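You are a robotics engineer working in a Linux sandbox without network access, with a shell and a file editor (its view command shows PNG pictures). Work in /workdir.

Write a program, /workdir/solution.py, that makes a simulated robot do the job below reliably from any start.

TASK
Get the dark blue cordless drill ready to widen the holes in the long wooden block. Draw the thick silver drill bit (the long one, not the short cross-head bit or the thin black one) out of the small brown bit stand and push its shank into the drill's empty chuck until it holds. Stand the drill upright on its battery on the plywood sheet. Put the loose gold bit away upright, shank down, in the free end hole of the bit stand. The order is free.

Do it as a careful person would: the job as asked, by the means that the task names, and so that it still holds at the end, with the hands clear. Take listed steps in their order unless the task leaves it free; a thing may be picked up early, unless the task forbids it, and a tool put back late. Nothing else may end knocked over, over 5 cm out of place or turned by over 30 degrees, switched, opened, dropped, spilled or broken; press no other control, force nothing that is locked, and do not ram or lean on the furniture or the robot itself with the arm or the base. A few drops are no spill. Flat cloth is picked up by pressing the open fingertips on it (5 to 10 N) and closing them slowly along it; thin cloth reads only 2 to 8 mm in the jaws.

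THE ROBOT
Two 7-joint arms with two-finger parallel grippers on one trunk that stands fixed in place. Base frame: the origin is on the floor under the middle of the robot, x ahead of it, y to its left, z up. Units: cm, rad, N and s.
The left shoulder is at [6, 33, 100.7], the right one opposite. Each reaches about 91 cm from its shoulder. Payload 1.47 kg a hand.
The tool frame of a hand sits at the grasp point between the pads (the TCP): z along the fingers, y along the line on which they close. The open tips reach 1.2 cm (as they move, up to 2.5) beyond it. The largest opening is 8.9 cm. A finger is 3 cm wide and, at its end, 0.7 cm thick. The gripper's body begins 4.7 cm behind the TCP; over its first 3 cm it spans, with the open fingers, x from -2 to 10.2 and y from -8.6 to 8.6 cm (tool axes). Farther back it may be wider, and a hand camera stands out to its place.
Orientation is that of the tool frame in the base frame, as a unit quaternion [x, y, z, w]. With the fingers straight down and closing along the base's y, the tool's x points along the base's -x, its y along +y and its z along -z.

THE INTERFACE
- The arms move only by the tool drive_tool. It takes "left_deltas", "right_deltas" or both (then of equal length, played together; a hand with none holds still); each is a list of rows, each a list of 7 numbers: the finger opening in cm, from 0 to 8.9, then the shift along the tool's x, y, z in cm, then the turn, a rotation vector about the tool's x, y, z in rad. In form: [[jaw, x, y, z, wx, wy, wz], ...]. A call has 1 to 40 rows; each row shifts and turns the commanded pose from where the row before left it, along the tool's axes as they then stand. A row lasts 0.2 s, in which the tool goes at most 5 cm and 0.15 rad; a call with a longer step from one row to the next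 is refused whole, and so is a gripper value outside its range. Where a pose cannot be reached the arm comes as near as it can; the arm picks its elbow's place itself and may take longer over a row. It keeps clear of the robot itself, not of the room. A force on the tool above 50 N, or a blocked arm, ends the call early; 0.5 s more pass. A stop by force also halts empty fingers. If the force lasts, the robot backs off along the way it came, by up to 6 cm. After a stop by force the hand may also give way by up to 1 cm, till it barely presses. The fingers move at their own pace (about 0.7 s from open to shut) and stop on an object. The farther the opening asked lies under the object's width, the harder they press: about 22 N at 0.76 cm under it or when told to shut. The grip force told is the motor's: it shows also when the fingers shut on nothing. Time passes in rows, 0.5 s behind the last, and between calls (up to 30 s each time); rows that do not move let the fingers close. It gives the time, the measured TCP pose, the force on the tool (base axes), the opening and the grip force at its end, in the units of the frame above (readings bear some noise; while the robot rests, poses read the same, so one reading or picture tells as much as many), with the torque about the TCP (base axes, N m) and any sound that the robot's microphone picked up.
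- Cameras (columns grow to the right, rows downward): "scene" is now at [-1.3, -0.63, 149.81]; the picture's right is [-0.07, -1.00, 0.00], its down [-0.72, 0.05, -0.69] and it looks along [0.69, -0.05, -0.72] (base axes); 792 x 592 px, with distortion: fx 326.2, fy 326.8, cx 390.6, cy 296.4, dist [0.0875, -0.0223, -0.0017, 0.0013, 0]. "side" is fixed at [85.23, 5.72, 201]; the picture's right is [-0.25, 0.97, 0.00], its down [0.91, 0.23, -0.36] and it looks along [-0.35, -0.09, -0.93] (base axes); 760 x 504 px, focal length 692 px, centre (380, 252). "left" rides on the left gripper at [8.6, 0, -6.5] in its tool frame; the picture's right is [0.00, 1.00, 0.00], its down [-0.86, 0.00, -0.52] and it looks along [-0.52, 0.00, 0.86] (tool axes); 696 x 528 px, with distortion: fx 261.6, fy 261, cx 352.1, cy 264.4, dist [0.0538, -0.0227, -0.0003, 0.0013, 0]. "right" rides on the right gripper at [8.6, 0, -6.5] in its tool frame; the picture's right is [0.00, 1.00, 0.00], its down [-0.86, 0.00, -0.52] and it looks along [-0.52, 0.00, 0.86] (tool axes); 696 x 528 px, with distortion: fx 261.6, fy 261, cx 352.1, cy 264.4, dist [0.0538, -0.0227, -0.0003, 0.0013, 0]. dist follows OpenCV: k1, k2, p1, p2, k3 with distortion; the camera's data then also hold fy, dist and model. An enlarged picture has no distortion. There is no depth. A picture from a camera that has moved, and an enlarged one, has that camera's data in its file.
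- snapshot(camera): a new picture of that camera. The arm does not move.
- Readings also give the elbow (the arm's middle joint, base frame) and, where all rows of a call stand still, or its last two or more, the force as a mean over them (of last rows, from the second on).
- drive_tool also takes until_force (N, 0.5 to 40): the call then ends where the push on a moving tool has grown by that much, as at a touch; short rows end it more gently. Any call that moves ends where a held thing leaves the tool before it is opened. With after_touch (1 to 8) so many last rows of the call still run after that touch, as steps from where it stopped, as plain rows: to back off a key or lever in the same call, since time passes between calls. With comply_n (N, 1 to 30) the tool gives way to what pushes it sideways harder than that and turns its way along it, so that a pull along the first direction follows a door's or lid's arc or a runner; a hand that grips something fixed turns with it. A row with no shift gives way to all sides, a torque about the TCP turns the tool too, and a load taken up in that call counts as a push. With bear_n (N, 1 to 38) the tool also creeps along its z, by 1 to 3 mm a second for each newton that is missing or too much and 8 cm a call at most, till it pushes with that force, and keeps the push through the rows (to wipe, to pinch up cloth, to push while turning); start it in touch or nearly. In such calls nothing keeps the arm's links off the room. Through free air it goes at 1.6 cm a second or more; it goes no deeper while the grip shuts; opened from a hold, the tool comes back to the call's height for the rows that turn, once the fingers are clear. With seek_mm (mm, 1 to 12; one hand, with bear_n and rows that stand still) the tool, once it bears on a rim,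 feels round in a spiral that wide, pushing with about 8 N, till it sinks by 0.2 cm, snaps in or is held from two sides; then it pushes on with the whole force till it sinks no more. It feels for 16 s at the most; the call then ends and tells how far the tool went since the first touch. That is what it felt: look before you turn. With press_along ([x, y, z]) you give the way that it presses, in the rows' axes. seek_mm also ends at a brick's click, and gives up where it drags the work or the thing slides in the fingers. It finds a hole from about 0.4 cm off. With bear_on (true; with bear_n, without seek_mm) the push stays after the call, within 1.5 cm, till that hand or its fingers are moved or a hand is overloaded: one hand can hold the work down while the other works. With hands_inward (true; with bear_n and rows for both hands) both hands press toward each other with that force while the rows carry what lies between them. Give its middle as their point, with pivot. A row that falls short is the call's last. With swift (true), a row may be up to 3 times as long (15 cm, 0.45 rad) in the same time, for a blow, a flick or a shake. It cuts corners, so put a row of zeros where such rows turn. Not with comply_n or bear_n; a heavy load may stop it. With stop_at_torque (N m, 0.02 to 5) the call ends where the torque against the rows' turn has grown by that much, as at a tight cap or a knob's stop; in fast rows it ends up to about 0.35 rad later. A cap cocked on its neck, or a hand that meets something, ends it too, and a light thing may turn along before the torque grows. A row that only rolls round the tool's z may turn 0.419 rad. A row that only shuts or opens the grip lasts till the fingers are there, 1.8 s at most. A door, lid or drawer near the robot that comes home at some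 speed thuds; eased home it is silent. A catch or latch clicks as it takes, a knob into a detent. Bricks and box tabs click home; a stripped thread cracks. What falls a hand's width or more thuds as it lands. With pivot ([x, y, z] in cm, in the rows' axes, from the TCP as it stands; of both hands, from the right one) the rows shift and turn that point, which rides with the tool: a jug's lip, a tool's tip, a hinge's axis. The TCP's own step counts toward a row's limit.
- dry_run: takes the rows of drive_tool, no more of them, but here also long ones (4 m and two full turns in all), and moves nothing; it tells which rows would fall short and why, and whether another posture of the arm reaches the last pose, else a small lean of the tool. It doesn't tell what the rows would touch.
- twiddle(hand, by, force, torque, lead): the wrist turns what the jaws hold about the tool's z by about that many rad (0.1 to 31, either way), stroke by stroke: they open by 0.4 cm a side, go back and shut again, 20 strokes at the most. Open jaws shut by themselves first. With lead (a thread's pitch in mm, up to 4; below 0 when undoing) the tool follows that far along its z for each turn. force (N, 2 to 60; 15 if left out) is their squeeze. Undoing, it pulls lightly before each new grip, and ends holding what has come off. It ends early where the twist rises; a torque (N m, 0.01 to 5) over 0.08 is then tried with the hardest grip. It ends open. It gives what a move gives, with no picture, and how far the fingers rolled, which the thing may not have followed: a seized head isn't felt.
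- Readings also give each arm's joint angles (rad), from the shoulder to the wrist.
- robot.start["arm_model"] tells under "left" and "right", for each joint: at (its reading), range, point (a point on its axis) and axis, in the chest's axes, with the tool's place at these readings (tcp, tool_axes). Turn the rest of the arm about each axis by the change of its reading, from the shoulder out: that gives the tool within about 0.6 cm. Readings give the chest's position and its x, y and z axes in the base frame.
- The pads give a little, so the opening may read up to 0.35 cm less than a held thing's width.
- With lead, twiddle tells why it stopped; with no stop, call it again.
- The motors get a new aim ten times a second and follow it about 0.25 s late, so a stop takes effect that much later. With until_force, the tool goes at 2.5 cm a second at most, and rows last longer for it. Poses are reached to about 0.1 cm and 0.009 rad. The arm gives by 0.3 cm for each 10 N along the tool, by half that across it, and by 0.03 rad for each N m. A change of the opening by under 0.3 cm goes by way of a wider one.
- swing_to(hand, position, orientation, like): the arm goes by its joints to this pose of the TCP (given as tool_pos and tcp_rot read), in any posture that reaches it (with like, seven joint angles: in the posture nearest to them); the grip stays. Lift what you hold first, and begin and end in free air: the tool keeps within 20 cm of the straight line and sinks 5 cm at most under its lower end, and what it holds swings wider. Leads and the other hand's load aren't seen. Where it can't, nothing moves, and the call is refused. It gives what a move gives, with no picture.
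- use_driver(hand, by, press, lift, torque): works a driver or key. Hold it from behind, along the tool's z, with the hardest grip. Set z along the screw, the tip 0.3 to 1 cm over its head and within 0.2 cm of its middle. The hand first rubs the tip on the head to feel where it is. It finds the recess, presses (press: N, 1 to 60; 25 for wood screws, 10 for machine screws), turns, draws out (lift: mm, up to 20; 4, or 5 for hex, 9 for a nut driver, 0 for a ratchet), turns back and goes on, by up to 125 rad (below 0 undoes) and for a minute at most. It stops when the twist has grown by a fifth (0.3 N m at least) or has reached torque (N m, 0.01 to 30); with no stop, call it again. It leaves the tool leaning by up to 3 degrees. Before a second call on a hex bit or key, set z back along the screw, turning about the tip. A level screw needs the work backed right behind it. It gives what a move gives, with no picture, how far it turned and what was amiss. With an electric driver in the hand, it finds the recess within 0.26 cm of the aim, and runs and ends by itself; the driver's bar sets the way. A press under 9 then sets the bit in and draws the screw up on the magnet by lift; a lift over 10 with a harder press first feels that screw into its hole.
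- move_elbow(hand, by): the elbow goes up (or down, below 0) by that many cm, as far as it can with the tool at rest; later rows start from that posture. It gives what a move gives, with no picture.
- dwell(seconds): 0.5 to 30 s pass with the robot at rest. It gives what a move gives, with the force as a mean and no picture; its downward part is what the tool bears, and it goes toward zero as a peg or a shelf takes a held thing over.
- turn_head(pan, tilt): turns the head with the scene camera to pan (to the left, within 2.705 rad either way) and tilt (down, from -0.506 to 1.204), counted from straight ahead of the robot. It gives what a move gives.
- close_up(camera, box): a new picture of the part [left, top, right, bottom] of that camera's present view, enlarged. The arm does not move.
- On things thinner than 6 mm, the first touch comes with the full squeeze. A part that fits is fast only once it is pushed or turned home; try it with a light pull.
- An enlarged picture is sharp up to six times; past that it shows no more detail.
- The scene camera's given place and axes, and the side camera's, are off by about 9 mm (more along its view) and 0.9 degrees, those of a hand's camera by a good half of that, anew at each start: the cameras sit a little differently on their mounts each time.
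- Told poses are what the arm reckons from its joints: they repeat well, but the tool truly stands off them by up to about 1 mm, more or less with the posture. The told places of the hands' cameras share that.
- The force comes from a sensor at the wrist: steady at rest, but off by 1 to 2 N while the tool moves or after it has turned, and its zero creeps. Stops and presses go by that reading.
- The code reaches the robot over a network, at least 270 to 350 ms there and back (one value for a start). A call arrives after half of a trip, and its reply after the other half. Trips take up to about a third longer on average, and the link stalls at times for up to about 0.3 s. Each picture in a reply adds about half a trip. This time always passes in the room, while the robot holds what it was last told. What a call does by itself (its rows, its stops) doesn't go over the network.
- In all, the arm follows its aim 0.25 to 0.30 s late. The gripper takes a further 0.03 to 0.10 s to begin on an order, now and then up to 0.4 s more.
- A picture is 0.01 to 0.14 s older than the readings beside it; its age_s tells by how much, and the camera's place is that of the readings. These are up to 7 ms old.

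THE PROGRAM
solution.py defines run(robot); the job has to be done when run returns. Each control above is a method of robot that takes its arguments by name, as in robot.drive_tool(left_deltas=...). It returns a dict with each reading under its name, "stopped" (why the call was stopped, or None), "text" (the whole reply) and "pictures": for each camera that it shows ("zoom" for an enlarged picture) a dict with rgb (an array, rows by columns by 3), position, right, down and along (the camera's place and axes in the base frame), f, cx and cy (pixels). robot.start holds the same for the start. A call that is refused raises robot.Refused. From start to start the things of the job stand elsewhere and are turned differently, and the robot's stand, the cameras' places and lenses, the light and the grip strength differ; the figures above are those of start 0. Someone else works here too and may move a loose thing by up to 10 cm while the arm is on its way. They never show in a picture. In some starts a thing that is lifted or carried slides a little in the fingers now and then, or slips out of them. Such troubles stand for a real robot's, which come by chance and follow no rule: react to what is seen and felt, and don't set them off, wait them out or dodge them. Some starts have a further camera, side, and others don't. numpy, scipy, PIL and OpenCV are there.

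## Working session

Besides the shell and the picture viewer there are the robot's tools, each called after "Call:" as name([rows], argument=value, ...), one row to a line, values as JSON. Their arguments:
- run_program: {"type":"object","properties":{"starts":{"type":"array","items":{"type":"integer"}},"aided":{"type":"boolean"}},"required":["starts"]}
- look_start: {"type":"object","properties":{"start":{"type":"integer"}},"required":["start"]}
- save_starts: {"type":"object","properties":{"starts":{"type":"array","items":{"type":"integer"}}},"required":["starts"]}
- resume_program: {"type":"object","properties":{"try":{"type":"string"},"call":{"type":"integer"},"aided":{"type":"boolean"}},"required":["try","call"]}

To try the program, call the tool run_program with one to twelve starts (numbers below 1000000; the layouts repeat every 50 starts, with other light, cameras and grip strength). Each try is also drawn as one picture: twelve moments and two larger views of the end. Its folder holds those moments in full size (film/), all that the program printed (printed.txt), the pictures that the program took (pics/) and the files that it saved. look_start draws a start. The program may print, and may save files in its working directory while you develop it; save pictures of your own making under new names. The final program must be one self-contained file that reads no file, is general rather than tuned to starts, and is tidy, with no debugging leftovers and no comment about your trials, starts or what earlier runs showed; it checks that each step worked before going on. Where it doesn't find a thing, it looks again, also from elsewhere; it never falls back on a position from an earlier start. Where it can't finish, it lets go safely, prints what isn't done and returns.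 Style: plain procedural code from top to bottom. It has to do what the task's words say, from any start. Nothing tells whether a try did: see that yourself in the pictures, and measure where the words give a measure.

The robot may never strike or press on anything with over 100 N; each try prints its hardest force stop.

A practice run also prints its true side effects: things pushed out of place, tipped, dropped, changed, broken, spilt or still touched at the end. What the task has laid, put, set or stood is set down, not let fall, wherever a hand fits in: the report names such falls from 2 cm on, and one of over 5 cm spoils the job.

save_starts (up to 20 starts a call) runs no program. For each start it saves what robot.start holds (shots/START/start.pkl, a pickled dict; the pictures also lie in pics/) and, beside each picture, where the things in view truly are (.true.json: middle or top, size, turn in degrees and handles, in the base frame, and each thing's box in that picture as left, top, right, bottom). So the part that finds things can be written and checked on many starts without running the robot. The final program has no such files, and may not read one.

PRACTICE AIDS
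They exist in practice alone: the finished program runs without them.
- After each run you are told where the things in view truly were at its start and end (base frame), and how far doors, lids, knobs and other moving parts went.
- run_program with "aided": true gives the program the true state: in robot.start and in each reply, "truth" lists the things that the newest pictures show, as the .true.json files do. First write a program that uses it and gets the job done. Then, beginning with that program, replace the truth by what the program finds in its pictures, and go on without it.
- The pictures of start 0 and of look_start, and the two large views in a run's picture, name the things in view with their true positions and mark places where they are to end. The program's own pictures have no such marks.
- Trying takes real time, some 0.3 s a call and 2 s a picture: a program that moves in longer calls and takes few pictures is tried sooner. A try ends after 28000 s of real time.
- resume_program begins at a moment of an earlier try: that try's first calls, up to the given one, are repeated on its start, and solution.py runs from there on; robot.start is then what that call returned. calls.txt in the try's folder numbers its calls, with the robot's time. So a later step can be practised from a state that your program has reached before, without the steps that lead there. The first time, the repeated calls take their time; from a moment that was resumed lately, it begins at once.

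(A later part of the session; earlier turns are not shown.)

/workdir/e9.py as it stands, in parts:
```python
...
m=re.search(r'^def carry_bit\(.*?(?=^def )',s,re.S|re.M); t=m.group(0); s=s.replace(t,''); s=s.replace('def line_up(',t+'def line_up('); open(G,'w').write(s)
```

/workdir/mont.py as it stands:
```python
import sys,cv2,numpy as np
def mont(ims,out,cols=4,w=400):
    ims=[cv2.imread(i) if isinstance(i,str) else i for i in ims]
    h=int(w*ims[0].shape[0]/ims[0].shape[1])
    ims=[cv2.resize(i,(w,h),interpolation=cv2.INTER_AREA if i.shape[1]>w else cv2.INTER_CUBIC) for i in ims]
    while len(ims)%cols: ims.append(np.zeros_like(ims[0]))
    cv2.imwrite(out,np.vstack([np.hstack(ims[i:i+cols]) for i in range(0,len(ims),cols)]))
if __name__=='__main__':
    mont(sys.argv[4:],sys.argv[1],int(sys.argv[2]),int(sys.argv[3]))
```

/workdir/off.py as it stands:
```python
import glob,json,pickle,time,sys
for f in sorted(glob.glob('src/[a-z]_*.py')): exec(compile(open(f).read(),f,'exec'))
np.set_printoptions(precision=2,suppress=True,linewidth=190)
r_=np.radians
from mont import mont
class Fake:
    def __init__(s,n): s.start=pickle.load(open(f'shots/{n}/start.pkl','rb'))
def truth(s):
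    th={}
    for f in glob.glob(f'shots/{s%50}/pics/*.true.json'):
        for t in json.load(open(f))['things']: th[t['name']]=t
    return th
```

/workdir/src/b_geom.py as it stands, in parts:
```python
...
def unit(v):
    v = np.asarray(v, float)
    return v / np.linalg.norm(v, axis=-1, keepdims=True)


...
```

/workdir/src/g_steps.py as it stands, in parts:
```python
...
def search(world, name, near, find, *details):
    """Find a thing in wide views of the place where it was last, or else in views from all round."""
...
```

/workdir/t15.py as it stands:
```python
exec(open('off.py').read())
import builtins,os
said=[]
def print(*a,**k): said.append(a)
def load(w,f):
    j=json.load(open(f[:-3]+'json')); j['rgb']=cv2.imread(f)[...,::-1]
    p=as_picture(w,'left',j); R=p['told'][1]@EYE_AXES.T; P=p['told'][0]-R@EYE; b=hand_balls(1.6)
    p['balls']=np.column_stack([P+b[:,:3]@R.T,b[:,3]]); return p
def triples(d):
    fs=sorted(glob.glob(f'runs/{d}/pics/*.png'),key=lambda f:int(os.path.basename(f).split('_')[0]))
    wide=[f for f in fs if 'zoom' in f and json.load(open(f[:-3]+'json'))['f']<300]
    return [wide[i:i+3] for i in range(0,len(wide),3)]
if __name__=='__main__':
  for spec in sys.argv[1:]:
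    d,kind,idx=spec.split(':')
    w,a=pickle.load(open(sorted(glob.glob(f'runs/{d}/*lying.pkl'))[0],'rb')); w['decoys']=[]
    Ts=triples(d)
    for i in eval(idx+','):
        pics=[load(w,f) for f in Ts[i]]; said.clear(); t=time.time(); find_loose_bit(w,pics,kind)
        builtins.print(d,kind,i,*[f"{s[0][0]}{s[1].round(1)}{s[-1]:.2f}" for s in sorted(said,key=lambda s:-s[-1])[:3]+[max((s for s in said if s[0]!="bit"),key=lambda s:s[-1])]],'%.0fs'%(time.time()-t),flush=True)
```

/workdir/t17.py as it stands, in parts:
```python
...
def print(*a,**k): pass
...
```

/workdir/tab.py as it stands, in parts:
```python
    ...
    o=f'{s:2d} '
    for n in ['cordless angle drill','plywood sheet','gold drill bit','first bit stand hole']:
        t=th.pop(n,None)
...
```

```bash
cd /workdir && f=runs/040_start67/log.txt; grep -n "^hole\|^stand \|^peck\|^seated\|^held\|^line up\|^Trouble\|^was\|^lift" $f | sed -n '/held \[-6.74/,$p' | cut -c1-120 | awk '/peck/{c++; if(c>16 && c<46) next} {print}' | grep -v "hole [0-9]\.[0-9]* \[5[45]" | head -90; grep -n "feel_for_hole<seat\|<seat_bit" $f | sed -n 1,14p | cut -c1-150
```

```text
364:held [-6.74  0.    2.11] 180.0 0.970802 [-0.61 -0.72 -0.33]
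365:was [-7.3   0.    2.15] [-1.  0.  0.]
366:hole 1.1745878 [59.82 36.33 78.51]
367:stand moved? 0.008291873963515755 0.011608623548922056
370:peck [ 0.44 -0.03 -0.  ] 0.55
372:peck [0.46 0.13 0.05] 0.55
374:peck [ 0.43 -0.01 -0.09] 0.55
376:peck [-1.09  0.01  0.11] 0.55
378:seated False 1.0922785887592994
388:Trouble in putting the gold bit away: the gold bit is not in its hole
398:stand [55.6  32.4  78.64] 42.0 0.67027885
405:stand [55.74 32.26 78.64] 43.800000000000004 0.67472714
412:hole 1.0915161 [59.2  35.95 78.64]
413:hole 1.3295171 [59.41 35.98 78.64]
414:hole [59.37 35.94 78.49] [0.08 0.08]
417:hole [54.33 31.11 78.47] [0.07 0.07]
454:Trouble in putting the gold bit away: the gold bit did not come up with the fingers
465:stand [55.6  32.4  78.64] 42.0 0.6682629
472:stand [55.74 32.33 78.64] 43.800000000000004 0.6746532
479:hole 1.0864109 [59.18 35.96 78.64]
480:hole 1.3475475 [59.41 36.04 78.64]
481:hole [59.35 35.98 78.52] [0.1 0.1]
484:hole [54.32 31.14 78.47] [0.08 0.08]
503:lift [55.7  56.62 75.24] [ 0.63  0.6  -0.5 ]
509:stand moved? 0.0 1.0
512:stand moved? 0.0 1.0
518:line up [ 0.58 -0.64 -0.5 ] -0.6907323559343962
525:held [-5.31  0.    3.57] 150.00000000000003 0.9593337 [-0.45 -0.77  0.46]
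526:was [-5.49  0.    3.86] [-0.87 -0.    0.5 ]
527:hole 1.221496 [59.78 36.33 78.52]
528:stand moved? 0.008291873963515755 0.011608623548922056
531:peck [ 0.39  0.03 -0.13] 0.55
533:peck [ 0.31 -0.07 -0.23] 0.53
535:peck [ 0.29  0.03 -0.23] 0.53
537:peck [ 0.34 -0.04 -0.16] 0.53
539:peck [ 0.34  0.19 -0.2 ] 0.53
541:peck [ 0.41 -0.13 -0.05] 0.53
543:peck [ 0.24 -0.01 -0.33] 0.53
545:peck [ 0.32 -0.2  -0.2 ] 0.53
547:peck [ 0.36  0.12 -0.11] 0.53
549:peck [ 0.23  0.14 -0.35] 0.53
551:peck [0.51 0.02 0.1 ] 0.53
553:peck [ 0.41 -0.01 -0.04] 0.53
613:peck [ 0.15 -0.03 -0.45] 0.53
615:peck [ 0.25 -0.34 -0.31] 0.53
617:peck [ 0.37 -0.07 -0.11] 0.53
619:peck [0.5  0.11 0.14] 0.53
627:Trouble in putting the gold bit away: the gold bit is not in its hole
638:stand [55.6  32.4  78.64] 42.0 0.67697126
645:stand [55.6  32.05 78.64] 41.7 0.67644316
652:hole 1.077995 [59.2  35.62 78.64]
653:hole 1.3598495 [59.43 35.66 78.64]
654:hole [59.38 35.61 78.5 ] [0.09 0.09]
657:hole [54.19 30.94 78.47] [0.07 0.07]
733:line up [ 0.31 -0.95  0.  ] -0.6893001856591072
740:held [-6.76  0.    1.91] 181.0 0.9652399 [-0.61 -0.77 -0.17]
741:was [-7.3   0.    2.15] [-1.  0.  0.]
742:hole 1.1825327 [59.85 35.97 78.5 ]
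743:stand moved? 0.006633499170812604 0.01824212271973466
746:peck [0.46 0.03 0.06] 0.55
748:peck [ 0.45 -0.04 -0.1 ] 0.55
750:peck [-1.1  -0.03  0.07] 0.55
752:seated True 1.8305663900931677
766:stand [55.6  32.4  78.64] 42.0 0.67086583
773:stand [55.6  32.12 78.64] 41.7 0.74792355
781:hole 0.52100754 [59.19 35.61 78.64]
782:hole 0.63689977 [59.41 35.64 78.64]
785:hole [54.19 30.94 78.48] [0.06 0.06]
358:   # 225 play<glide<line_up<seat_bit l t 474.3 [59.19, 36.77, 94.9] F [-0.9, 0.2, -0.6] op 0.55 26.8 q [-0.9  0.8  0.5  1.6  1.   1.7 -2.3]  
361:   # 228 play<glide<line_up<seat_bit l t 476.5 [59.12, 38.18, 94.76] F [-0.3, 0.1, -0.4] op 0.55 26.7 q [-0.9  0.8  0.5  1.6  1.   1.7 -2.3]  
368:   # 231 play<glide<feel_for_hole<seat_bit l t 484.0 [59.09, 38.64, 86.2] F [-0.1, -0.4, -0.5] op 0.55 27.4 q [-0.9  1.   0.4  1.5  0.9  1.6 -2.4]
369:   # 232 play<glide<feel_for_hole<seat_bit l t 490.0 [59.1, 38.53, 85.66] F [0.2, 0.3, 0.5] op 0.55 27.2 q [-0.9  1.   0.4  1.5  0.9  1.6 -2.4] in
371:   # 233 play<glide<feel_for_hole<seat_bit l t 493.9 [58.95, 38.46, 85.68] F [0.2, -0.3, 0.8] op 0.55 27.0 q [-0.9  1.   0.4  1.5  0.9  1.6 -2.4] 
373:   # 234 play<glide<feel_for_hole<seat_bit l t 497.9 [59.07, 38.61, 85.65] F [0.1, 0.1, 0.7] op 0.55 27.2 q [-0.9  1.   0.4  1.5  0.9  1.6 -2.4] i
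375:   # 235 play<glide<feel_for_hole<seat_bit l t 506.6 [59.09, 38.41, 84.13] F [-0.1, 0.1, 0.1] op 0.55 13.9 q [-0.9  1.   0.4  1.5  0.9  1.6 -2.4] 
377:   # 236 play<glide<shift_by<seat_bit l t 508.2 [59.09, 38.42, 84.13] F [0.2, -0.2, 0.5] op 0.55 26.9 q [-0.9  1.   0.4  1.5  0.9  1.6 -2.4] in ro
379:   # 237 play<glide<shift_by<seat_bit l t 511.2 [59.09, 38.37, 94.15] F [-0.2, 0.1, -0.6] op 0.55 27.0 q [-0.9  0.8  0.5  1.6  1.   1.7 -2.3]  
519:   # 315 play<glide<line_up<seat_bit l t 677.1 [59.8, 35.4, 94.1] F [-0.3, 0.2, -0.6] op 0.55 27.0 q [-0.5  0.6  0.   1.9 -1.8 -1.   0.8]  
522:   # 318 play<glide<line_up<seat_bit l t 679.4 [58.91, 36.52, 94.21] F [-0.1, 0.2, -0.4] op 0.55 26.9 q [-0.5  0.6  0.   1.9 -1.8 -1.1  0.8]  
529:   # 321 play<glide<feel_for_hole<seat_bit l t 686.5 [58.91, 36.54, 85.96] F [-0.4, 0.1, -0.1] op 0.55 27.2 q [-0.6  0.7  0.   1.9 -1.7 -1.   0.6]
530:   # 322 play<glide<feel_for_hole<seat_bit l t 693.0 [59.05, 36.34, 85.28] F [0.1, -0.4, 0.9] op 0.55 27.0 q [-0.6  0.7  0.   1.9 -1.7 -1.   0.6] 
532:   # 323 play<glide<feel_for_hole<seat_bit l t 697.2 [59.05, 36.51, 85.26] F [0.6, 0.0, 0.8] op 0.53 26.9 q [-0.6  0.8  0.   1.9 -1.7 -1.   0.6] i
```

```bash
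cd /workdir && sed -n 375,377p runs/040_start67/log.txt | cut -c130-400; ls runs/040_start67; cat > t19.py <<'EOF'
exec(open('off.py').read())
import re
for d in sorted(glob.glob('runs/03[3-9]*')+glob.glob('runs/04*')):
    s=int(d.split('start')[1]); L=open(d+'/log.txt').read()
    try: th=truth(s); t=th['first bit stand hole']
    except KeyError: print(d,'no truth'); continue
    p=np.array(t.get('top') or t.get('centre'))
    i=L.find('\nslots'); m=re.search(r'^hole \[([^\]]*)\] \[([^\]]*)\]',L[i:],re.M)
    if i<0 or not m: continue
    h=np.array(m[1].split(),float); w,_=pickle.load(open(sorted(glob.glob(d+'/k*.pkl'))[0],'rb'))
    print(d[5:].ljust(12),p[:2],'err',h-np.r_[p[:2],78.4],'miss',m[2].split()[0],'desk %.2f'%w['desk'],w['mount']['left'][:3],np.degrees(w['mount']['left'][3:]))
EOF
python3 t19.py
```

```text
  0.9  1.6 -2.4]  

  1.6 -2.4] in row 4 (left hand): TOUCH 
calls.txt
film
film.png
k01_chuck.pkl
k02_stand.pkl
k03_held.pkl
k04_stand.pkl
k05_lying.pkl
k06_stand.pkl
k07_lying.pkl
k08_held.pkl
k09_stand.pkl
k10_lying.pkl
k11_stand.pkl
k12_held.pkl
k13_stand.pkl
k14_lying.pkl
k15_lying.pkl
k16_held.pkl
k17_stand.pkl
log.txt
pics
printed.txt
solution.py
033_start10  [68.8  8.2] err [ 0.04 -0.03 -0.13] miss 0.01 desk 74.94 [-0.14  0.52 -0.33] [-0.3   0.25 -0.25]
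033_start11  [46.3 27.3] err [-0.4  -0.02 -0.08] miss 0.01 desk 74.94 [ 0.09  0.07 -1.44] [ 0.4  -0.14  0.41]
033_start13  [44.  30.1] err [-0.12  0.09 -0.27] miss 0.06 desk 74.87 [ 0.4  -0.5   0.54] [-0.21  0.49 -0.08]
033_start14  [70.   8.9] err [ 0.15  0.01 -0.16] miss 0.01 desk 74.93 [-0.62 -0.09  0.31] [ 0.06 -0.47  0.11]
033_start16  [56.3 11.6] err [-0.08 -0.11 -0.13] miss 0.01 desk 75.12 [-0.49 -0.15  0.44] [-0.06  0.13 -0.1 ]
033_start17  [59.5 36.3] err [ 0.09  0.08 -0.09] miss 0.02 desk 75.03 [-0.06 -0.16  0.36] [ 0.13 -0.11  0.24]
033_start18  [56.1 17.3] err [-0.02  0.17  0.07] miss 0.01 desk 75.13 [-0.01 -0.01  0.15] [ 0.32  0.06 -0.  ]
033_start19  [57.8 22.5] err [-0.05  0.   -0.13] miss 0.05 desk 74.99 [ 0.49  0.1  -1.52] [-0.37  0.13  0.24]
033_start22  [71.9  6.4] err [ 0.08 -0.16 -0.07] miss 0.02 desk 75.11 [0.87 0.1  0.27] [0.61 0.58 0.12]
033_start4   [73.1  7.8] err [-0.07 -0.06 -0.12] miss 0.02 desk 75.03 [-0.49  0.49  0.22] [-0.16 -0.19  0.18]
033_start6   [60.1 28.1] err [ 0.15 -0.06 -0.08] miss 0.04 desk 75.00 [ 0.18  0.1  -0.22] [ 0.25 -0.38 -0.78]
033_start8   [46.7 24.5] err [ 0.07 -0.03 -0.11] miss 0.01 desk 74.86 [-0.04 -0.18 -0.62] [-0.35  0.51 -0.17]
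034_start17  [59.5 36.3] err [ 0.09  0.06 -0.1 ] miss 0. desk 75.02 [-0.09 -0.18  0.39] [ 0.11 -0.08  0.24]
034_start18  [56.1 17.3] err [ 0.02  0.1  -0.05] miss 0.01 desk 75.10 [ 0.   -0.05  0.1 ] [ 0.29  0.06 -0.  ]
034_start21  [84.7 26. ] err [ 0.11 -0.22 -0.12] miss 0.01 desk 74.93 [ 0.35 -0.18  0.36] [ 0.12  0.44 -0.09]
034_start23  [51.6 16.3] err [ 0.02  0.   -0.15] miss 0.02 desk 74.87 [-0.36 -0.13  0.12] [-0.16 -0.01 -0.62]
034_start25  [59.2 11.6] err [ 0.17 -0.07 -0.09] miss 0.02 desk 75.01 [ 0.21 -0.35  0.61] [ 0.15 -0.48 -0.1 ]
034_start26  [68.7  2.5] err [-0.05 -0.2  -0.04] miss 0. desk 75.09 [-0.34  0.16  0.21] [0.29 0.03 0.34]
034_start27  [55.5 10.3] err [-0.09  0.13 -0.05] miss 0.06 desk 74.96 [ 0.09 -0.53 -0.23] [ 0.09  0.27 -0.03]
034_start28  [59.5 26.4] err [-0.22  0.05 -0.1 ] miss 0. desk 74.99 [-0.32  0.05 -0.97] [-0.5   0.09  0.34]
036_start15  [61.4  9.8] err [-0.08 -0.15 -0.08] miss 0.04 desk 74.97 [-0.18  0.38  0.35] [0.3  0.3  0.15]
036_start17  [59.5 36.3] err [ 0.11  0.07 -0.06] miss 0. desk 75.02 [-0.11 -0.18  0.31] [ 0.11 -0.08  0.26]
036_start2   [52.9 21.8] err [ 0.03  0.15 -0.18] miss 0.01 desk 74.89 [-0.42 -0.09  0.27] [-0.73 -0.15  0.56]
036_start26  [68.7  2.5] err [-0.04 -0.19 -0.09] miss 0.01 desk 75.17 [-0.33  0.19  0.22] [0.3  0.02 0.38]
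036_start27  [55.5 10.3] err [-0.12  0.12 -0.08] miss 0.05 desk 74.90 [ 0.09 -0.52 -0.24] [ 0.09  0.29 -0.04]
036_start33  [62.8  7.8] err [-0.07  0.08 -0.1 ] miss 0.03 desk 75.07 [-0.19 -0.08  0.5 ] [0.46 0.16 0.14]
037_start29  [50.1 14.7] err [ 0.13  0.15 -0.04] miss 0.01 desk 75.02 [0.09 0.09 0.08] [ 0.24  0.17 -0.31]
037_start30  [48.3 26.7] err [ 0.08  0.07 -0.18] miss 0.03 desk 74.78 [-0.04  0.16 -0.6 ] [ 0.03 -0.07  0.03]
037_start31  [67.9  4.4] err [ 0.09  0.08 -0.09] miss 0.01 desk 75.04 [ 0.07 -0.55  0.2 ] [-0.39  0.45  0.21]
037_start32  [49.8 23.1] err [-0.23  0.11 -0.12] miss 0. desk 75.04 [-0.26 -0.06 -0.61] [-0.38  0.03  0.21]
039_start30  [48.3 26.7] err [ 0.13  0.06 -0.24] miss 0.01 desk 74.75 [-0.05  0.2  -0.5 ] [ 0.08 -0.07  0.06]
039_start32  [49.8 23.1] err [-0.28  0.11 -0.03] miss 0.02 desk 75.04 [-0.28 -0.   -0.51] [-0.32  0.04  0.22]
039_start35  [54.7 28.6] err [-0.13 -0.09 -0.15] miss 0.01 desk 75.08 [ 0.05 -0.59 -0.42] [-0.34 -0.1   0.14]
039_start37  [52.5  7.9] err [-0.21  0.13 -0.1 ] miss 0.01 desk 75.02 [-0.25 -0.2  -0.23] [-0.11 -0.42 -0.39]
040_start39  [64.   2.8] err [-0.17  0.14 -0.09] miss 0.04 desk 74.93 [-0.09  0.4   0.88] [-0.18  0.23 -0.14]
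040_start52  [52.9 21.8] err [-0.02 -0.08 -0.06] miss 0.01 desk 75.10 [-0.05 -0.31 -0.18] [ 0.31  0.12 -0.86]
040_start65  [61.4  9.8] err [ 0.01 -0.12 -0.14] miss 0.01 desk 74.92 [0.09 0.19 0.38] [0.15 0.06 0.09]
040_start67  [59.5 36.3] err [-0.1  -0.33  0.12] miss 0.07 desk 75.24 [-0.16 -0.15 -0.03] [-0.21  0.36  0.1 ]
040_start68  [56.1 17.3] err [ 0.16  0.   -0.13] miss 0.03 desk 75.14 [-0.54  0.21  0.7 ] [ 0.03  0.25 -0.47]
040_start72  [71.9  6.4] err [ 0.21  0.   -0.08] miss 0. desk 75.01 [ 0.09 -0.07 -0.02] [0.22 0.12 0.45]
040_start76  [68.7  2.5] err [-0.03 -0.09 -0.09] miss 0.01 desk 75.13 [-0.57 -0.61  0.39] [-0.13  0.01  0.47]
040_start77  [55.5 10.3] err [-0.13  0.05 -0.03] miss 0.06 desk 74.91 [ 0.18  0.58 -0.75] [ 0.33 -0.12  0.28]
040_start81  [67.9  4.4] err [ 0.01  0.08 -0.08] miss 0. desk 75.07 [-0.05 -0.23 -1.57] [-0.3  -0.05 -0.25]
040_start83  [62.8  7.8] err [-0.27 -0.1  -0.18] miss 0.01 desk 75.15 [-0.21  0.48 -0.91] [-0.16 -0.27 -0.11]
```

```bash
cd /workdir && cat > t20.py <<'EOF'
exec(open('off.py').read())
import re,builtins
V=lambda s:np.array(s.split(),float)
rows={0:[],1:[]}
for d in sorted(glob.glob('runs/03[3-9]*')+glob.glob('runs/04*')):
    L=open(d+'/log.txt').read().splitlines(); fs=sorted(glob.glob(d+'/k*held.pkl')); k=-1; ev=[]
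    for i,l in enumerate(L):
        if l.startswith('line up'): k+=1; ev.append({'k':k,'p':[]})
        elif ev and l.startswith('held ['): ev[-1]['score']=float(l.split(']')[1].split()[1])
        elif ev and l.startswith('hole') and L[i-1].startswith('was'): ev[-1]['seen']=V(re.search(r'\[(.*)\]',l)[1]); ev[-1]['hs']=float(l.split()[1])
        elif l.startswith('peck'): ev[-1]['p'].append(V(re.search(r'\[(.*)\]',l)[1]))
    if k+1!=len(fs): builtins.print(d,'mismatch'); continue
    for e in ev:
        if not e['p'] or e.get('score',0)<0.6 or e['hs']<0.7: continue
        w,(pics,poses,mouth,inward)=pickle.load(open(fs[e['k']],'rb')); tool=poses[-1][1]
        y=tool[:,1]; s=unit(np.cross(y,inward)); seen=e['seen']; sight=unit(seen-pics[-1]['place'])
        A=mouth+(seen-mouth)@s*s; B=seen+sight*((mouth-seen)@y)/(sight@y)
        P=[A+tool@p for p in e['p']]; ok=(P[-1]-A)@inward>0.7
        M=np.array([s,y*np.sign(sight@y)])
        C=seen+sight*((P[0]-seen)@inward)/(sight@inward)
        g=int(inward[2]<-.5)
        rows[g].append(f"{d[5:]:12} n={len(P):2} {'' if ok else 'FAIL'} A{M@(A-P[-1])} B{M@(B-P[-1])} dB {(B-A)@inward:.2f} "+(f"C{M@(C-P[-1])} contact {[round(float((p-A)@inward),2) for p in P[:-1][:4]]}" if len(P)>1 else '')+f" sight {np.r_[M@sight,sight@inward]}")
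for g in rows: builtins.print(*[r for r in rows[g] if 'n= 1' not in r],sep='\n'); builtins.print(len(rows[g]))
builtins.print(*[r[:66] for r in rows[1] if 'n= 1' in r],sep='\n')
EOF
python3 t20.py
```

```text
033_start10  n= 2  A[ 0.08 -0.  ] B[ 0.07 -0.  ] dB 0.06 C[0.06 0.04] contact [0.11] sight [-0.21  0.61  0.77]
033_start14  n= 2  A[-0.03  0.03] B[-0.02  0.03] dB -0.08 C[-0.02 -0.01] contact [-0.13] sight [-0.11  0.61  0.78]
033_start17  n= 2  A[0.04 0.01] B[0.04 0.01] dB -0.02 C[0.03 0.08] contact [0.06] sight [-0.06  0.66  0.75]
033_start18  n= 3  A[ 0.09 -0.14] B[ 0.09 -0.14] dB -0.12 C[0.1  0.11] contact [0.22, 0.21] sight [0.03 0.59 0.8 ]
033_start22  n= 3  A[ 0.   -0.14] B[-0.01 -0.14] dB 0.08 C[-0.03 -0.01] contact [0.24, 0.26] sight [-0.11  0.61  0.79]
033_start4   n= 4  A[-0.02  0.1 ] B[-0.02  0.1 ] dB 0.00 C[-0.02  0.12] contact [0.03, 0.07, 0.06] sight [0.13 0.61 0.78]
033_start6   n= 3  A[-0.03 -0.08] B[-0.03 -0.08] dB -0.04 C[-0.01  0.04] contact [0.11, 0.12] sight [0.1  0.6  0.79]
034_start17  n= 2  A[-0.01 -0.05] B[ 0.05 -0.05] dB -0.11 C[-0.07  0.12] contact [0.12] sight [-0.36  0.55  0.75]
034_start25  n= 2  A[-0.05  0.07] B[-0.05  0.07] dB 0.00 C[-0.03  0.11] contact [0.05] sight [0.28 0.63 0.72]
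034_start26  n= 2  A[-0.04 -0.12] B[-0.   -0.12] dB -0.10 C[-0.04 -0.05] contact [0.01] sight [-0.29  0.52  0.81]
036_start2   n= 2  A[-0.03 -0.01] B[-0.01 -0.01] dB -0.12 C[-0.01  0.01] contact [-0.1] sight [-0.15  0.62  0.77]
036_start26  n= 2  A[ 0.05 -0.12] B[ 0.05 -0.12] dB -0.00 C[ 0.05 -0.04] contact [0.1] sight [-0.04  0.59  0.8 ]
039_start37  n= 2  A[0.02 0.07] B[0.05 0.07] dB -0.08 C[-0.01  0.18] contact [0.07] sight [-0.27  0.58  0.77]
040_start67  n= 4  A[0.04 0.09] B[0.07 0.09] dB -0.19 C[0.07 0.07] contact [-0.21, -0.21, -0.19] sight [-0.11  0.64  0.76]
040_start77  n= 3  A[0.01 0.12] B[-0.02  0.12] dB 0.06 C[-0.    0.09] contact [0.02, 0.03] sight [-0.37  0.51  0.78]
39
033_start11  n= 3  A[-0.14 -0.08] B[-0.04 -0.08] dB -0.40 C[-0.07 -0.01] contact [-0.3, -0.3] sight [-0.2   0.58  0.79]
033_start16  n= 3  A[ 0.02 -0.14] B[ 0.01 -0.14] dB 0.02 C[-0.01 -0.09] contact [0.09, 0.09] sight [-0.22  0.6   0.77]
036_start26  n= 2  A[-0.04  0.01] B[-0.04  0.01] dB -0.03 C[-0.05 -0.09] contact [-0.13] sight [0.06 0.7  0.71]
040_start65  n= 2  A[-0.02  0.07] B[-0.02  0.07] dB -0.07 C[-0.01 -0.06] contact [-0.22] sight [-0.03  0.66  0.75]
040_start67  n= 4  A[-0.11  0.01] B[0.11 0.01] dB -0.53 C[0.07 0.09] contact [-0.44, -0.46, -0.43] sight [-0.29  0.64  0.71]
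040_start67  n=45 FAIL A[-0.37  0.11] B[-0.48  0.11] dB -0.56 C[-0.45  0.27] contact [-0.4, -0.38, -0.37, -0.37] sight [0.14 0.69 0.71]
040_start67  n= 3  A[-0.07 -0.03] B[ 0.05 -0.03] dB -0.57 C[0.03 0.08] contact [-0.46, -0.45] sight [-0.15  0.69  0.71]
31
033_start10  n= 1  A[-0.01 -0.07] B[-0.01 -0.07] dB -0.04  sight [
033_start13  n= 1  A[ 0.04 -0.  ] B[ 0.06 -0.  ] dB -0.13  sight [
033_start14  n= 1  A[ 0.09 -0.04] B[ 0.09 -0.04] dB -0.05  sight [
033_start19  n= 1  A[0.06 0.04] B[0.07 0.04] dB -0.05  sight [-0.2
033_start22  n= 1  A[0.02 0.03] B[0.02 0.03] dB 0.00  sight [0.05 
033_start4   n= 1  A[-0.06  0.07] B[-0.1   0.07] dB -0.14  sight [
033_start6   n= 1  A[-0.04 -0.07] B[ 0.02 -0.07] dB -0.17  sight [
033_start8   n= 1  A[0.02 0.02] B[0.04 0.02] dB -0.08  sight [-0.1
034_start23  n= 1  A[ 0.03 -0.02] B[ 0.   -0.02] dB 0.08  sight [-
034_start25  n= 1  A[-0.01 -0.06] B[-0.02 -0.06] dB 0.05  sight [-
034_start26  n= 1  A[-0.03 -0.01] B[-0.03 -0.01] dB 0.04  sight [0
034_start27  n= 1  A[-0.12  0.05] B[-0.14  0.05] dB 0.04  sight [-
034_start28  n= 1  A[0.02 0.04] B[0.02 0.04] dB 0.01  sight [-0.33
036_start15  n= 1  A[0.01 0.03] B[0.03 0.03] dB -0.07  sight [-0.1
036_start17  n= 1  A[0.04 0.02] B[0.03 0.02] dB 0.04  sight [-0.14
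036_start2   n= 1  A[0.02 0.07] B[0.03 0.07] dB -0.04  sight [-0.1
036_start27  n= 1  A[0.06 0.1 ] B[0.04 0.1 ] dB 0.07  sight [-0.17
039_start35  n= 1  A[ 0.   -0.06] B[ 0.   -0.06] dB 0.02  sight [-
040_start39  n= 1  A[0.05 0.06] B[0.05 0.06] dB -0.02  sight [-0.0
040_start52  n= 1  A[-0.02  0.02] B[-0.04  0.02] dB 0.09  sight [-
040_start72  n= 1  A[0.1  0.02] B[0.1  0.02] dB 0.09  sight [0.01 
040_start76  n= 1  A[ 0.02 -0.08] B[ 0.02 -0.08] dB -0.00  sight [
040_start77  n= 1  A[0.05 0.07] B[0.03 0.07] dB 0.08  sight [-0.17
040_start81  n= 1  A[0.01 0.1 ] B[0.01 0.1 ] dB -0.06  sight [0.03
```

```bash
cd /workdir && sed -n 529,626p runs/040_start67/log.txt | grep "#" | sed -E 's/.* l t ([0-9.]+) (\[[^]]*\]) F (\[[^]]*\]) op ([0-9.]+) ([0-9.]+) q \[[^]]*\](.*)/\2 \3 \4\6/; s/\(left hand\): TOUCH//; s/in row/r/' | cut -c1-75 | paste - - | column -t -s$'\t'
```

```text
bash: column: command not found
```

```bash
cd /workdir && sed -n 529,626p runs/040_start67/log.txt | grep "#" | sed -E 's/.* l t ([0-9.]+) (\[[^]]*\]) F (\[[^]]*\]) op ([0-9.]+) ([0-9.]+) q \[[^]]*\](.*)/\2 \3\6/; s/\(left hand\): TOUCH//; s/in row/r/; s/,//g' | cut -c1-75 | paste - - -; cat > t21.py <<'EOF'
exec(open('off.py').read())
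ims=[]
for f in ('040_start67/k12_held','040_start68/k09_held','040_start83/k08_held'):
    f=sorted(glob.glob('runs/'+f+'.pkl')) or sorted(glob.glob('runs/'+f.split('/')[0]+'/*held.pkl'))
    w,(pics,poses,mouth,inward)=pickle.load(open(f[-1],'rb'))
    ims+=[p['rgb'][...,::-1] for p in pics]
mont(ims,'v/a.png',2,520)
EOF
python3 t21.py
```

```text
[58.91 36.54 85.96] [-0.4 0.1 -0.1]  	[59.05 36.34 85.28] [0.1 -0.4 0.9] r 28  	[59.05 36.51 85.26] [0.6 0.0 0.8] r 17  
[58.96 36.39 85.25] [0.1 0.1 0.7] r 16  	[59.06 36.43 85.25] [0.2 0.0 0.4] r 17  	[58.93 36.3 85.27] [0.1 0.0 0.6] r 16  
[59.23 36.4 85.26] [0.5 -0.1 0.8] r 19  	[58.91 36.55 85.25] [0.3 0.2 0.8] r 19  	[59.15 36.57 85.25] [-0.2 -0.2 0.6] r 17  
[59.04 36.23 85.25] [0.2 0.3 0.2] r 20  	[58.79 36.47 85.25] [0.1 0.1 0.6] r 19  	[59.23 36.19 85.26] [0.5 -0.1 0.4] r 21  
[59.13 36.28 85.25] [0.4 -0.3 1.0] r 15  	[59.01 36.59 85.25] [-0.1 -0.1 0.2] r 18  	[58.96 36.37 85.26] [0.5 0.1 0.7] r 19  
[59.05 36.16 85.24] [0.3 -0.2 0.8] r 18  	[59.1 36.66 85.26] [0.2 0.2 0.2] r 22  	[59.21 36.41 85.23] [0.2 -0.1 0.8] r 17  
[58.78 36.36 85.25] [0.0 -0.2 0.7] r 20  	[58.96 36.17 85.27] [0.3 0.3 0.7] r 17  	[59.21 36.57 85.25] [0.1 -0.3 0.6] r 23  
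[58.84 36.57 85.26] [0.2 -0.3 0.5] r 20  	[58.94 36.7 85.25] [0.4 -0.4 0.9] r 16  	[59.34 36.29 85.23] [0.2 0.4 0.3] r 22  
[59.32 36.5 85.23] [0.3 -0.1 0.4] r 17  	[58.8 36.2 85.24] [0.1 -0.2 0.2] r 23  	[59.08 36.67 85.24] [0.2 -0.2 0.7] r 23  
[58.89 36.42 85.25] [0.2 0.0 0.6] r 19  	[58.72 36.61 85.26] [0.0 -0.5 0.7] r 17  	[59.14 36.52 85.26] [0.3 0.1 0.3] r 21  
[59.24 36.26 85.25] [0.1 0.1 0.8] r 18  	[58.76 36.36 85.24] [0.3 -0.4 0.9] r 23  	[58.95 36.83 85.24] [0.2 -0.2 0.5] r 21  
[59.29 36.64 85.24] [0.2 0.1 0.4] r 20  	[59.35 36.39 85.25] [0.1 -0.5 1.1] r 19  	[59.06 36.1 85.25] [-0.1 0.2 0.4] r 23  
[59.21 36.85 85.25] [0.0 -0.1 0.9] r 25  	[58.63 36.52 85.26] [0.1 -0.2 0.6] r 26  	[58.88 36.08 85.25] [0.2 -0.1 0.8] r 23  
[59.04 36.73 85.23] [0.0 0.2 1.0] r 24  	[58.67 36.27 85.25] [0.4 0.0 0.5] r 25  	[59.09 36.22 85.22] [0.0 -0.1 0.7] r 21  
[58.85 36.67 85.23] [0.5 0.2 0.8] r 22  	[59.19 36.75 85.25] [0.1 -0.1 0.3] r 20  	[59.15 36.4 85.25] [0.4 0.1 0.9] r 20  
[59.2 36.07 85.24] [0.3 -0.4 0.4] r 20  	[59.14 36.05 95.31] [0.1 0.1 -0.4]  	[59.54 46.08 95.89] [-0.5 -1.2 0.1]  
[54.37 50.04 87.65] [-0.1 -0.7 0.5]  	[54.35 50.18 81.55] [0.2 0.2 -0.1]  	[54.32 50.21 77.95] [-0.3 -0.3 0.3] r 28  
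[54.33 50.21 77.99] [0.2 -0.4 1.4]  {'_mean force': [0.01 -0.46 1.09]}	[54.33 50.11 87.49] [-0.1 0.1 -0.2]  	
```

View /workdir/v/a.png

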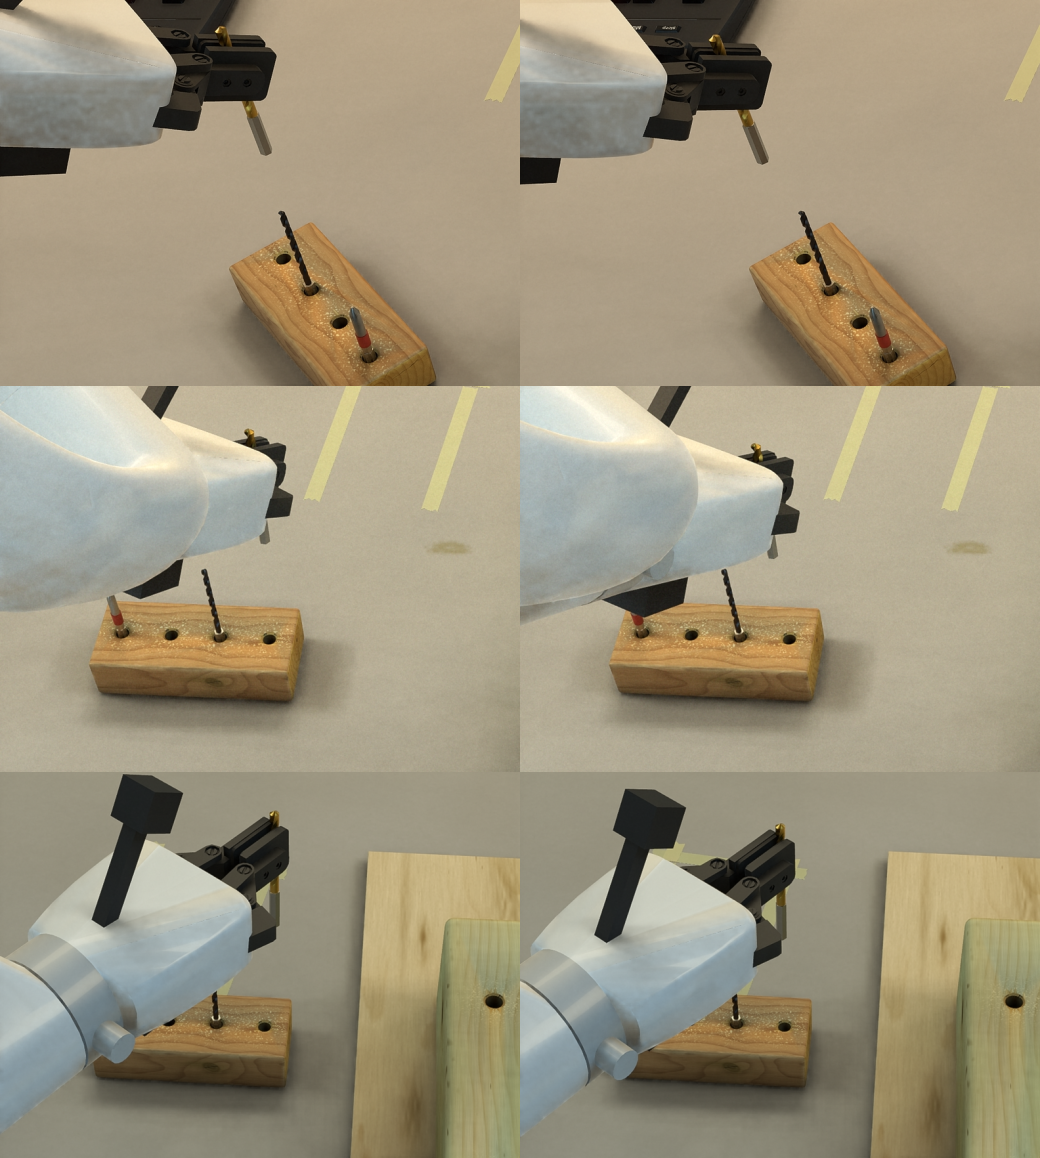

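```bash
cd /workdir && f=runs/040_start83/log.txt; n=$(grep -n "^raise" $f | head -1 | cut -d: -f1); sed -n "$n,+16p" $f | cut -c1-260; n=$(grep -n "^raise" $f | tail -1 | cut -d: -f1); sed -n "$n,+13p" $f | cut -c1-260; grep "^bit " $f | tail -1; echo; f=runs/040_start65/log.txt; n=$(grep -n "^Trouble in leaving" $f | cut -d: -f1); sed -n "$((n-48)),$((n+22))p" $f | grep -v "rest<\|snapshot\|close_up\|travel<" | cut -c1-220
```

```text
raise (0, -140)
   # 186 play<glide<raise_bit<pick_up_bit l t 399.2 [46.45, 16.38, 94.82] F [-0.1, -0.2, -0.1] op 0.56 27.2 q [-0.2  0.8  0.2  1.4  0.8  2.2 -2.4]  
direct False
   # REFUSED swing_to it found no way there; nothing moved
   # 187 travel<reach<carry_bit<line_up l t 406.5 [69.88, 11.83, 120.31] F [-0.1, -0.3, -0.1] op 0.56 27.0 q [-0.9  0.6  1.2  1.8  2.   1.  -0.6]  
   # 188 travel<reach<carry_bit<line_up l t 407.5 [69.88, 11.82, 120.32] F [-0.2, -0.3, -0.1] op 0.56 26.8 q [-0.9  0.6  1.2  1.8  2.   1.  -0.6]  
   # REFUSED swing_to it found no way there; nothing moved
   # REFUSED swing_to it found no way there; nothing moved
   # REFUSED swing_to it found no way there; nothing moved
   # REFUSED swing_to it found no way there; nothing moved
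   # 189 travel<reach<carry_bit<line_up l t 417.4 [43.11, 26.52, 92.47] F [0.8, 0.1, 0.9] op 0.0 21.5 q [-0.2 -0.5  0.   2.9  1.7  0.8  1.8]  {'heard': 'thud'}
   # 190 travel<reach<carry_bit<line_up l t 418.4 [43.16, 26.52, 92.48] F [1.1, -0.2, 1.1] op 0.0 21.7 q [-0.2 -0.5  0.   2.9  1.7  0.8  1.8] (left hand): the held thing left the tool 
Trouble in putting the gold bit away: the left arm was stopped on its way
   # 191 play<rest<set_jaw<attempt l t 420.0 [43.15, 26.53, 92.49] F [1.0, 0.2, 0.7] op 1.58 0.0 q [-0.2 -0.5  0.   2.9  1.7  0.8  1.8]  {'_mean force': [0.94, -0.01, 0.79]}
   # 192 travel<reach<look_from<search l t 423.1 [57.7, 28.38, 106.0] F [-0.1, -0.4, 0.1] op 1.58 0.0 q [ 0.4 -0.1 -0.5  2.   0.5  1.1  0.2]  
   # 193 play<rest<look_from<search l t 424.2 [57.66, 28.36, 105.99] F [-0.2, -0.3, 0.1] op 1.58 0.1 q [ 0.4 -0.1 -0.5  2.   0.5  1.1  0.2]  {'_mean force': [-0.14, -0.23, 0.03]}
   # 194 close_up {'camera': 'left', 'box': [0, 0, 696, 528]}
raise (0, -90)
   # 227 play<glide<raise_bit<pick_up_bit l t 494.6 [58.5, 30.26, 94.82] F [-0.6, 0.1, -0.3] op 0.56 26.5 q [-0.8  0.8  0.5  1.7  1.   1.6 -2.3]  
direct False
   # REFUSED swing_to it found no way there; nothing moved
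   # 228 travel<reach<carry_bit<line_up l t 501.5 [71.77, 24.02, 114.57] F [-0.6, 0.0, -0.3] op 0.56 26.7 q [-1.2  0.5  1.3  2.   2.2  0.8 -0.6]  
   # 229 travel<reach<carry_bit<line_up l t 502.6 [71.79, 24.02, 114.54] F [-0.3, -0.1, -0.1] op 0.56 27.4 q [-1.1  0.5  1.3  2.   2.2  0.8 -0.6]  
   # REFUSED swing_to it found no way there; nothing moved
   # REFUSED swing_to it found no way there; nothing moved
   # 230 travel<reach<carry_bit<line_up l t 507.2 [65.9, 15.8, 107.99] F [-0.2, -0.5, -0.2] op 0.56 27.1 q [-0.2  0.   0.4  2.2  2.3  0.8  0.2]  
   # 231 travel<reach<carry_bit<line_up l t 509.4 [58.61, 18.46, 124.02] F [0.6, -0.2, 0.1] op 0.56 27.5 q [ 0.8 -0.4 -0.6  2.3  2.5  0.8  1.2]  
   # 232 travel<reach<carry_bit<line_up l t 512.2 [62.01, 8.08, 94.41] F [1.4, 0.2, 0.9] op 0.56 27.6 q [ 2.2 -1.  -1.8  2.2  2.7  0.7  2.5]  
line up [ 0.81 -0.59  0.  ] -0.45447674741366845
   # 233 play<glide<line_up<seat_bit l t 513.3 [62.07, 8.07, 94.61] F [1.2, 0.2, 0.9] op 0.56 26.7 q [ 2.2 -1.  -1.8  2.2  2.7  0.7  2.5]  
   # 234 snapshot {'camera': 'left'}
bit [55.52 24.52 75.5 ] 51.5 0.8724642

   # REFUSED swing_to it found no way there; nothing moved
drill [ 41.6   16.   104.67] 272.0 1.5517943
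ring [ 36.2   15.8  103.47] 0.00022497166
drill [ 58.4  -29.2  104.67] 136.0 1.8682449
ring [ 54.92 -32.68 104.67] 0.0417643
Trouble in leaving the drill upright on the plywood: the upright drill is not in sight
   # REFUSED swing_to it found no way there; nothing moved
drill [ 58.8  -29.2  104.67] 140.0 1.68162
ring [ 58.72 -29.32 104.67] 0.17007503
   SEEN clamp pump lever [39.4, 4.8, 63.6]
```

```bash
cd /workdir && for s in 39 67 77; do f=runs/040_start$s/log.txt; n=$(grep -n "fingers missed" $f | head -1| cut -d: -f1); sed -n "$((n-6)),$((n))p" $f | cut -c1-100; sed -n "$n,\$p" $f | grep "^bit " | sed -n 5p; done
```

```text
bit [54.32 10.06 75.28] 180.0 0.8698274
   # 181 play<glide<pinch_bit<pick_up_bit l t 374.9 [57.13, 9.95, 78.32] F [0.2, 0.1, 0.1] op 1.6 0.
   # 182 play<glide<shift_by<pinch_bit l t 377.1 [57.15, 9.92, 77.96] F [0.0, 0.0, 0.0] op 1.6 0.0 q
   # 183 play<glide<shift_by<pinch_bit l t 378.5 [57.21, 9.87, 77.89] F [-0.8, -0.9, 2.6] op 1.56 0.
   # 184 play<rest<set_jaw<pinch_bit l t 380.2 [57.18, 9.97, 77.78] F [-0.1, -0.1, -0.1] op 0.0 22.5
   # 185 play<glide<pinch_bit<pick_up_bit l t 382.2 [57.11, 10.01, 88.45] F [0.0, 0.2, -0.3] op 0.0 
Trouble in putting the gold bit away: the fingers missed the gold bit
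bit [62.3  11.62 75.28] 176.5 0.9101364
bit [59.6  19.72 75.59] 180.0 0.90946877
   # 181 play<glide<pinch_bit<pick_up_bit l t 381.7 [62.0, 19.76, 78.68] F [0.3, 0.1, 0.0] op 1.61 0
   # 182 play<glide<shift_by<pinch_bit l t 385.2 [62.01, 19.77, 77.6] F [-0.2, 0.0, 0.6] op 1.61 0.0
   # 183 play<glide<shift_by<pinch_bit l t 386.7 [62.02, 19.76, 77.59] F [-1.5, 0.3, 3.9] op 1.61 0.
   # 184 play<rest<set_jaw<pinch_bit l t 388.4 [62.04, 19.77, 77.52] F [0.0, 0.6, 2.7] op 0.0 22.5 q
   # 185 play<glide<pinch_bit<pick_up_bit l t 390.4 [61.99, 19.88, 88.54] F [0.0, -0.2, -0.1] op 0.0
Trouble in putting the gold bit away: the fingers missed the gold bit
bit [56.   24.22 75.59] 178.0 0.8350937
bit [51.2  20.92 75.26] 180.0 0.9075906
   # 206 play<glide<pinch_bit<pick_up_bit l t 457.9 [53.51, 20.86, 78.31] F [-0.2, 0.1, -0.3] op 1.5
   # 207 play<glide<shift_by<pinch_bit l t 460.7 [53.56, 20.88, 77.57] F [0.2, 0.0, 0.1] op 1.59 0.1
   # 208 play<glide<shift_by<pinch_bit l t 462.2 [53.57, 20.87, 77.56] F [-1.8, 0.5, 4.4] op 1.59 0.
   # 209 play<rest<set_jaw<pinch_bit l t 463.9 [53.64, 20.85, 77.49] F [0.8, -1.0, 3.8] op 0.0 22.4 
   # 210 play<glide<pinch_bit<pick_up_bit l t 466.1 [53.62, 20.82, 88.23] F [0.1, 0.2, 0.1] op 0.0 2
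Trouble in putting the gold bit away: the fingers missed the gold bit
bit [49.28 15.34 75.26] 177.0 0.8808437
```

```bash
cd /workdir && cat > t22.py <<'EOF'
__name__='x'; exec(open('t15.py').read())
d='040_start65'
w,a=pickle.load(open(sorted(glob.glob(f'runs/{d}/*lying.pkl'))[0],'rb'))
Ts=triples(d); builtins.print([[os.path.basename(f)[:3] for f in t] for t in Ts])
ims=[cv2.imread(f) for t in Ts[2:4] for f in t]
mont(ims,'v/a.png',3,440)
EOF
python3 t22.py; grep -h "^drill" runs/03[3-9]*/log.txt runs/04*/log.txt | awk '{printf "%.2f ", $NF}' | tr ' ' '\n' | sort | head -20 | tr '\n' ' '
```

```text
[['085', '088', '092'], ['122', '125', '128'], ['172', '175', '179'], ['218', '222', '227'], ['230', '233', '236'], ['247', '250', '254'], ['273', '277', '280'], ['312', '315', '318']]
1.54 1.55 1.56 1.56 1.61 1.61 1.63 1.63 1.64 1.64 1.65 1.65 1.66 1.67 1.68 1.68 1.68 1.69 1.70 1.71 
```

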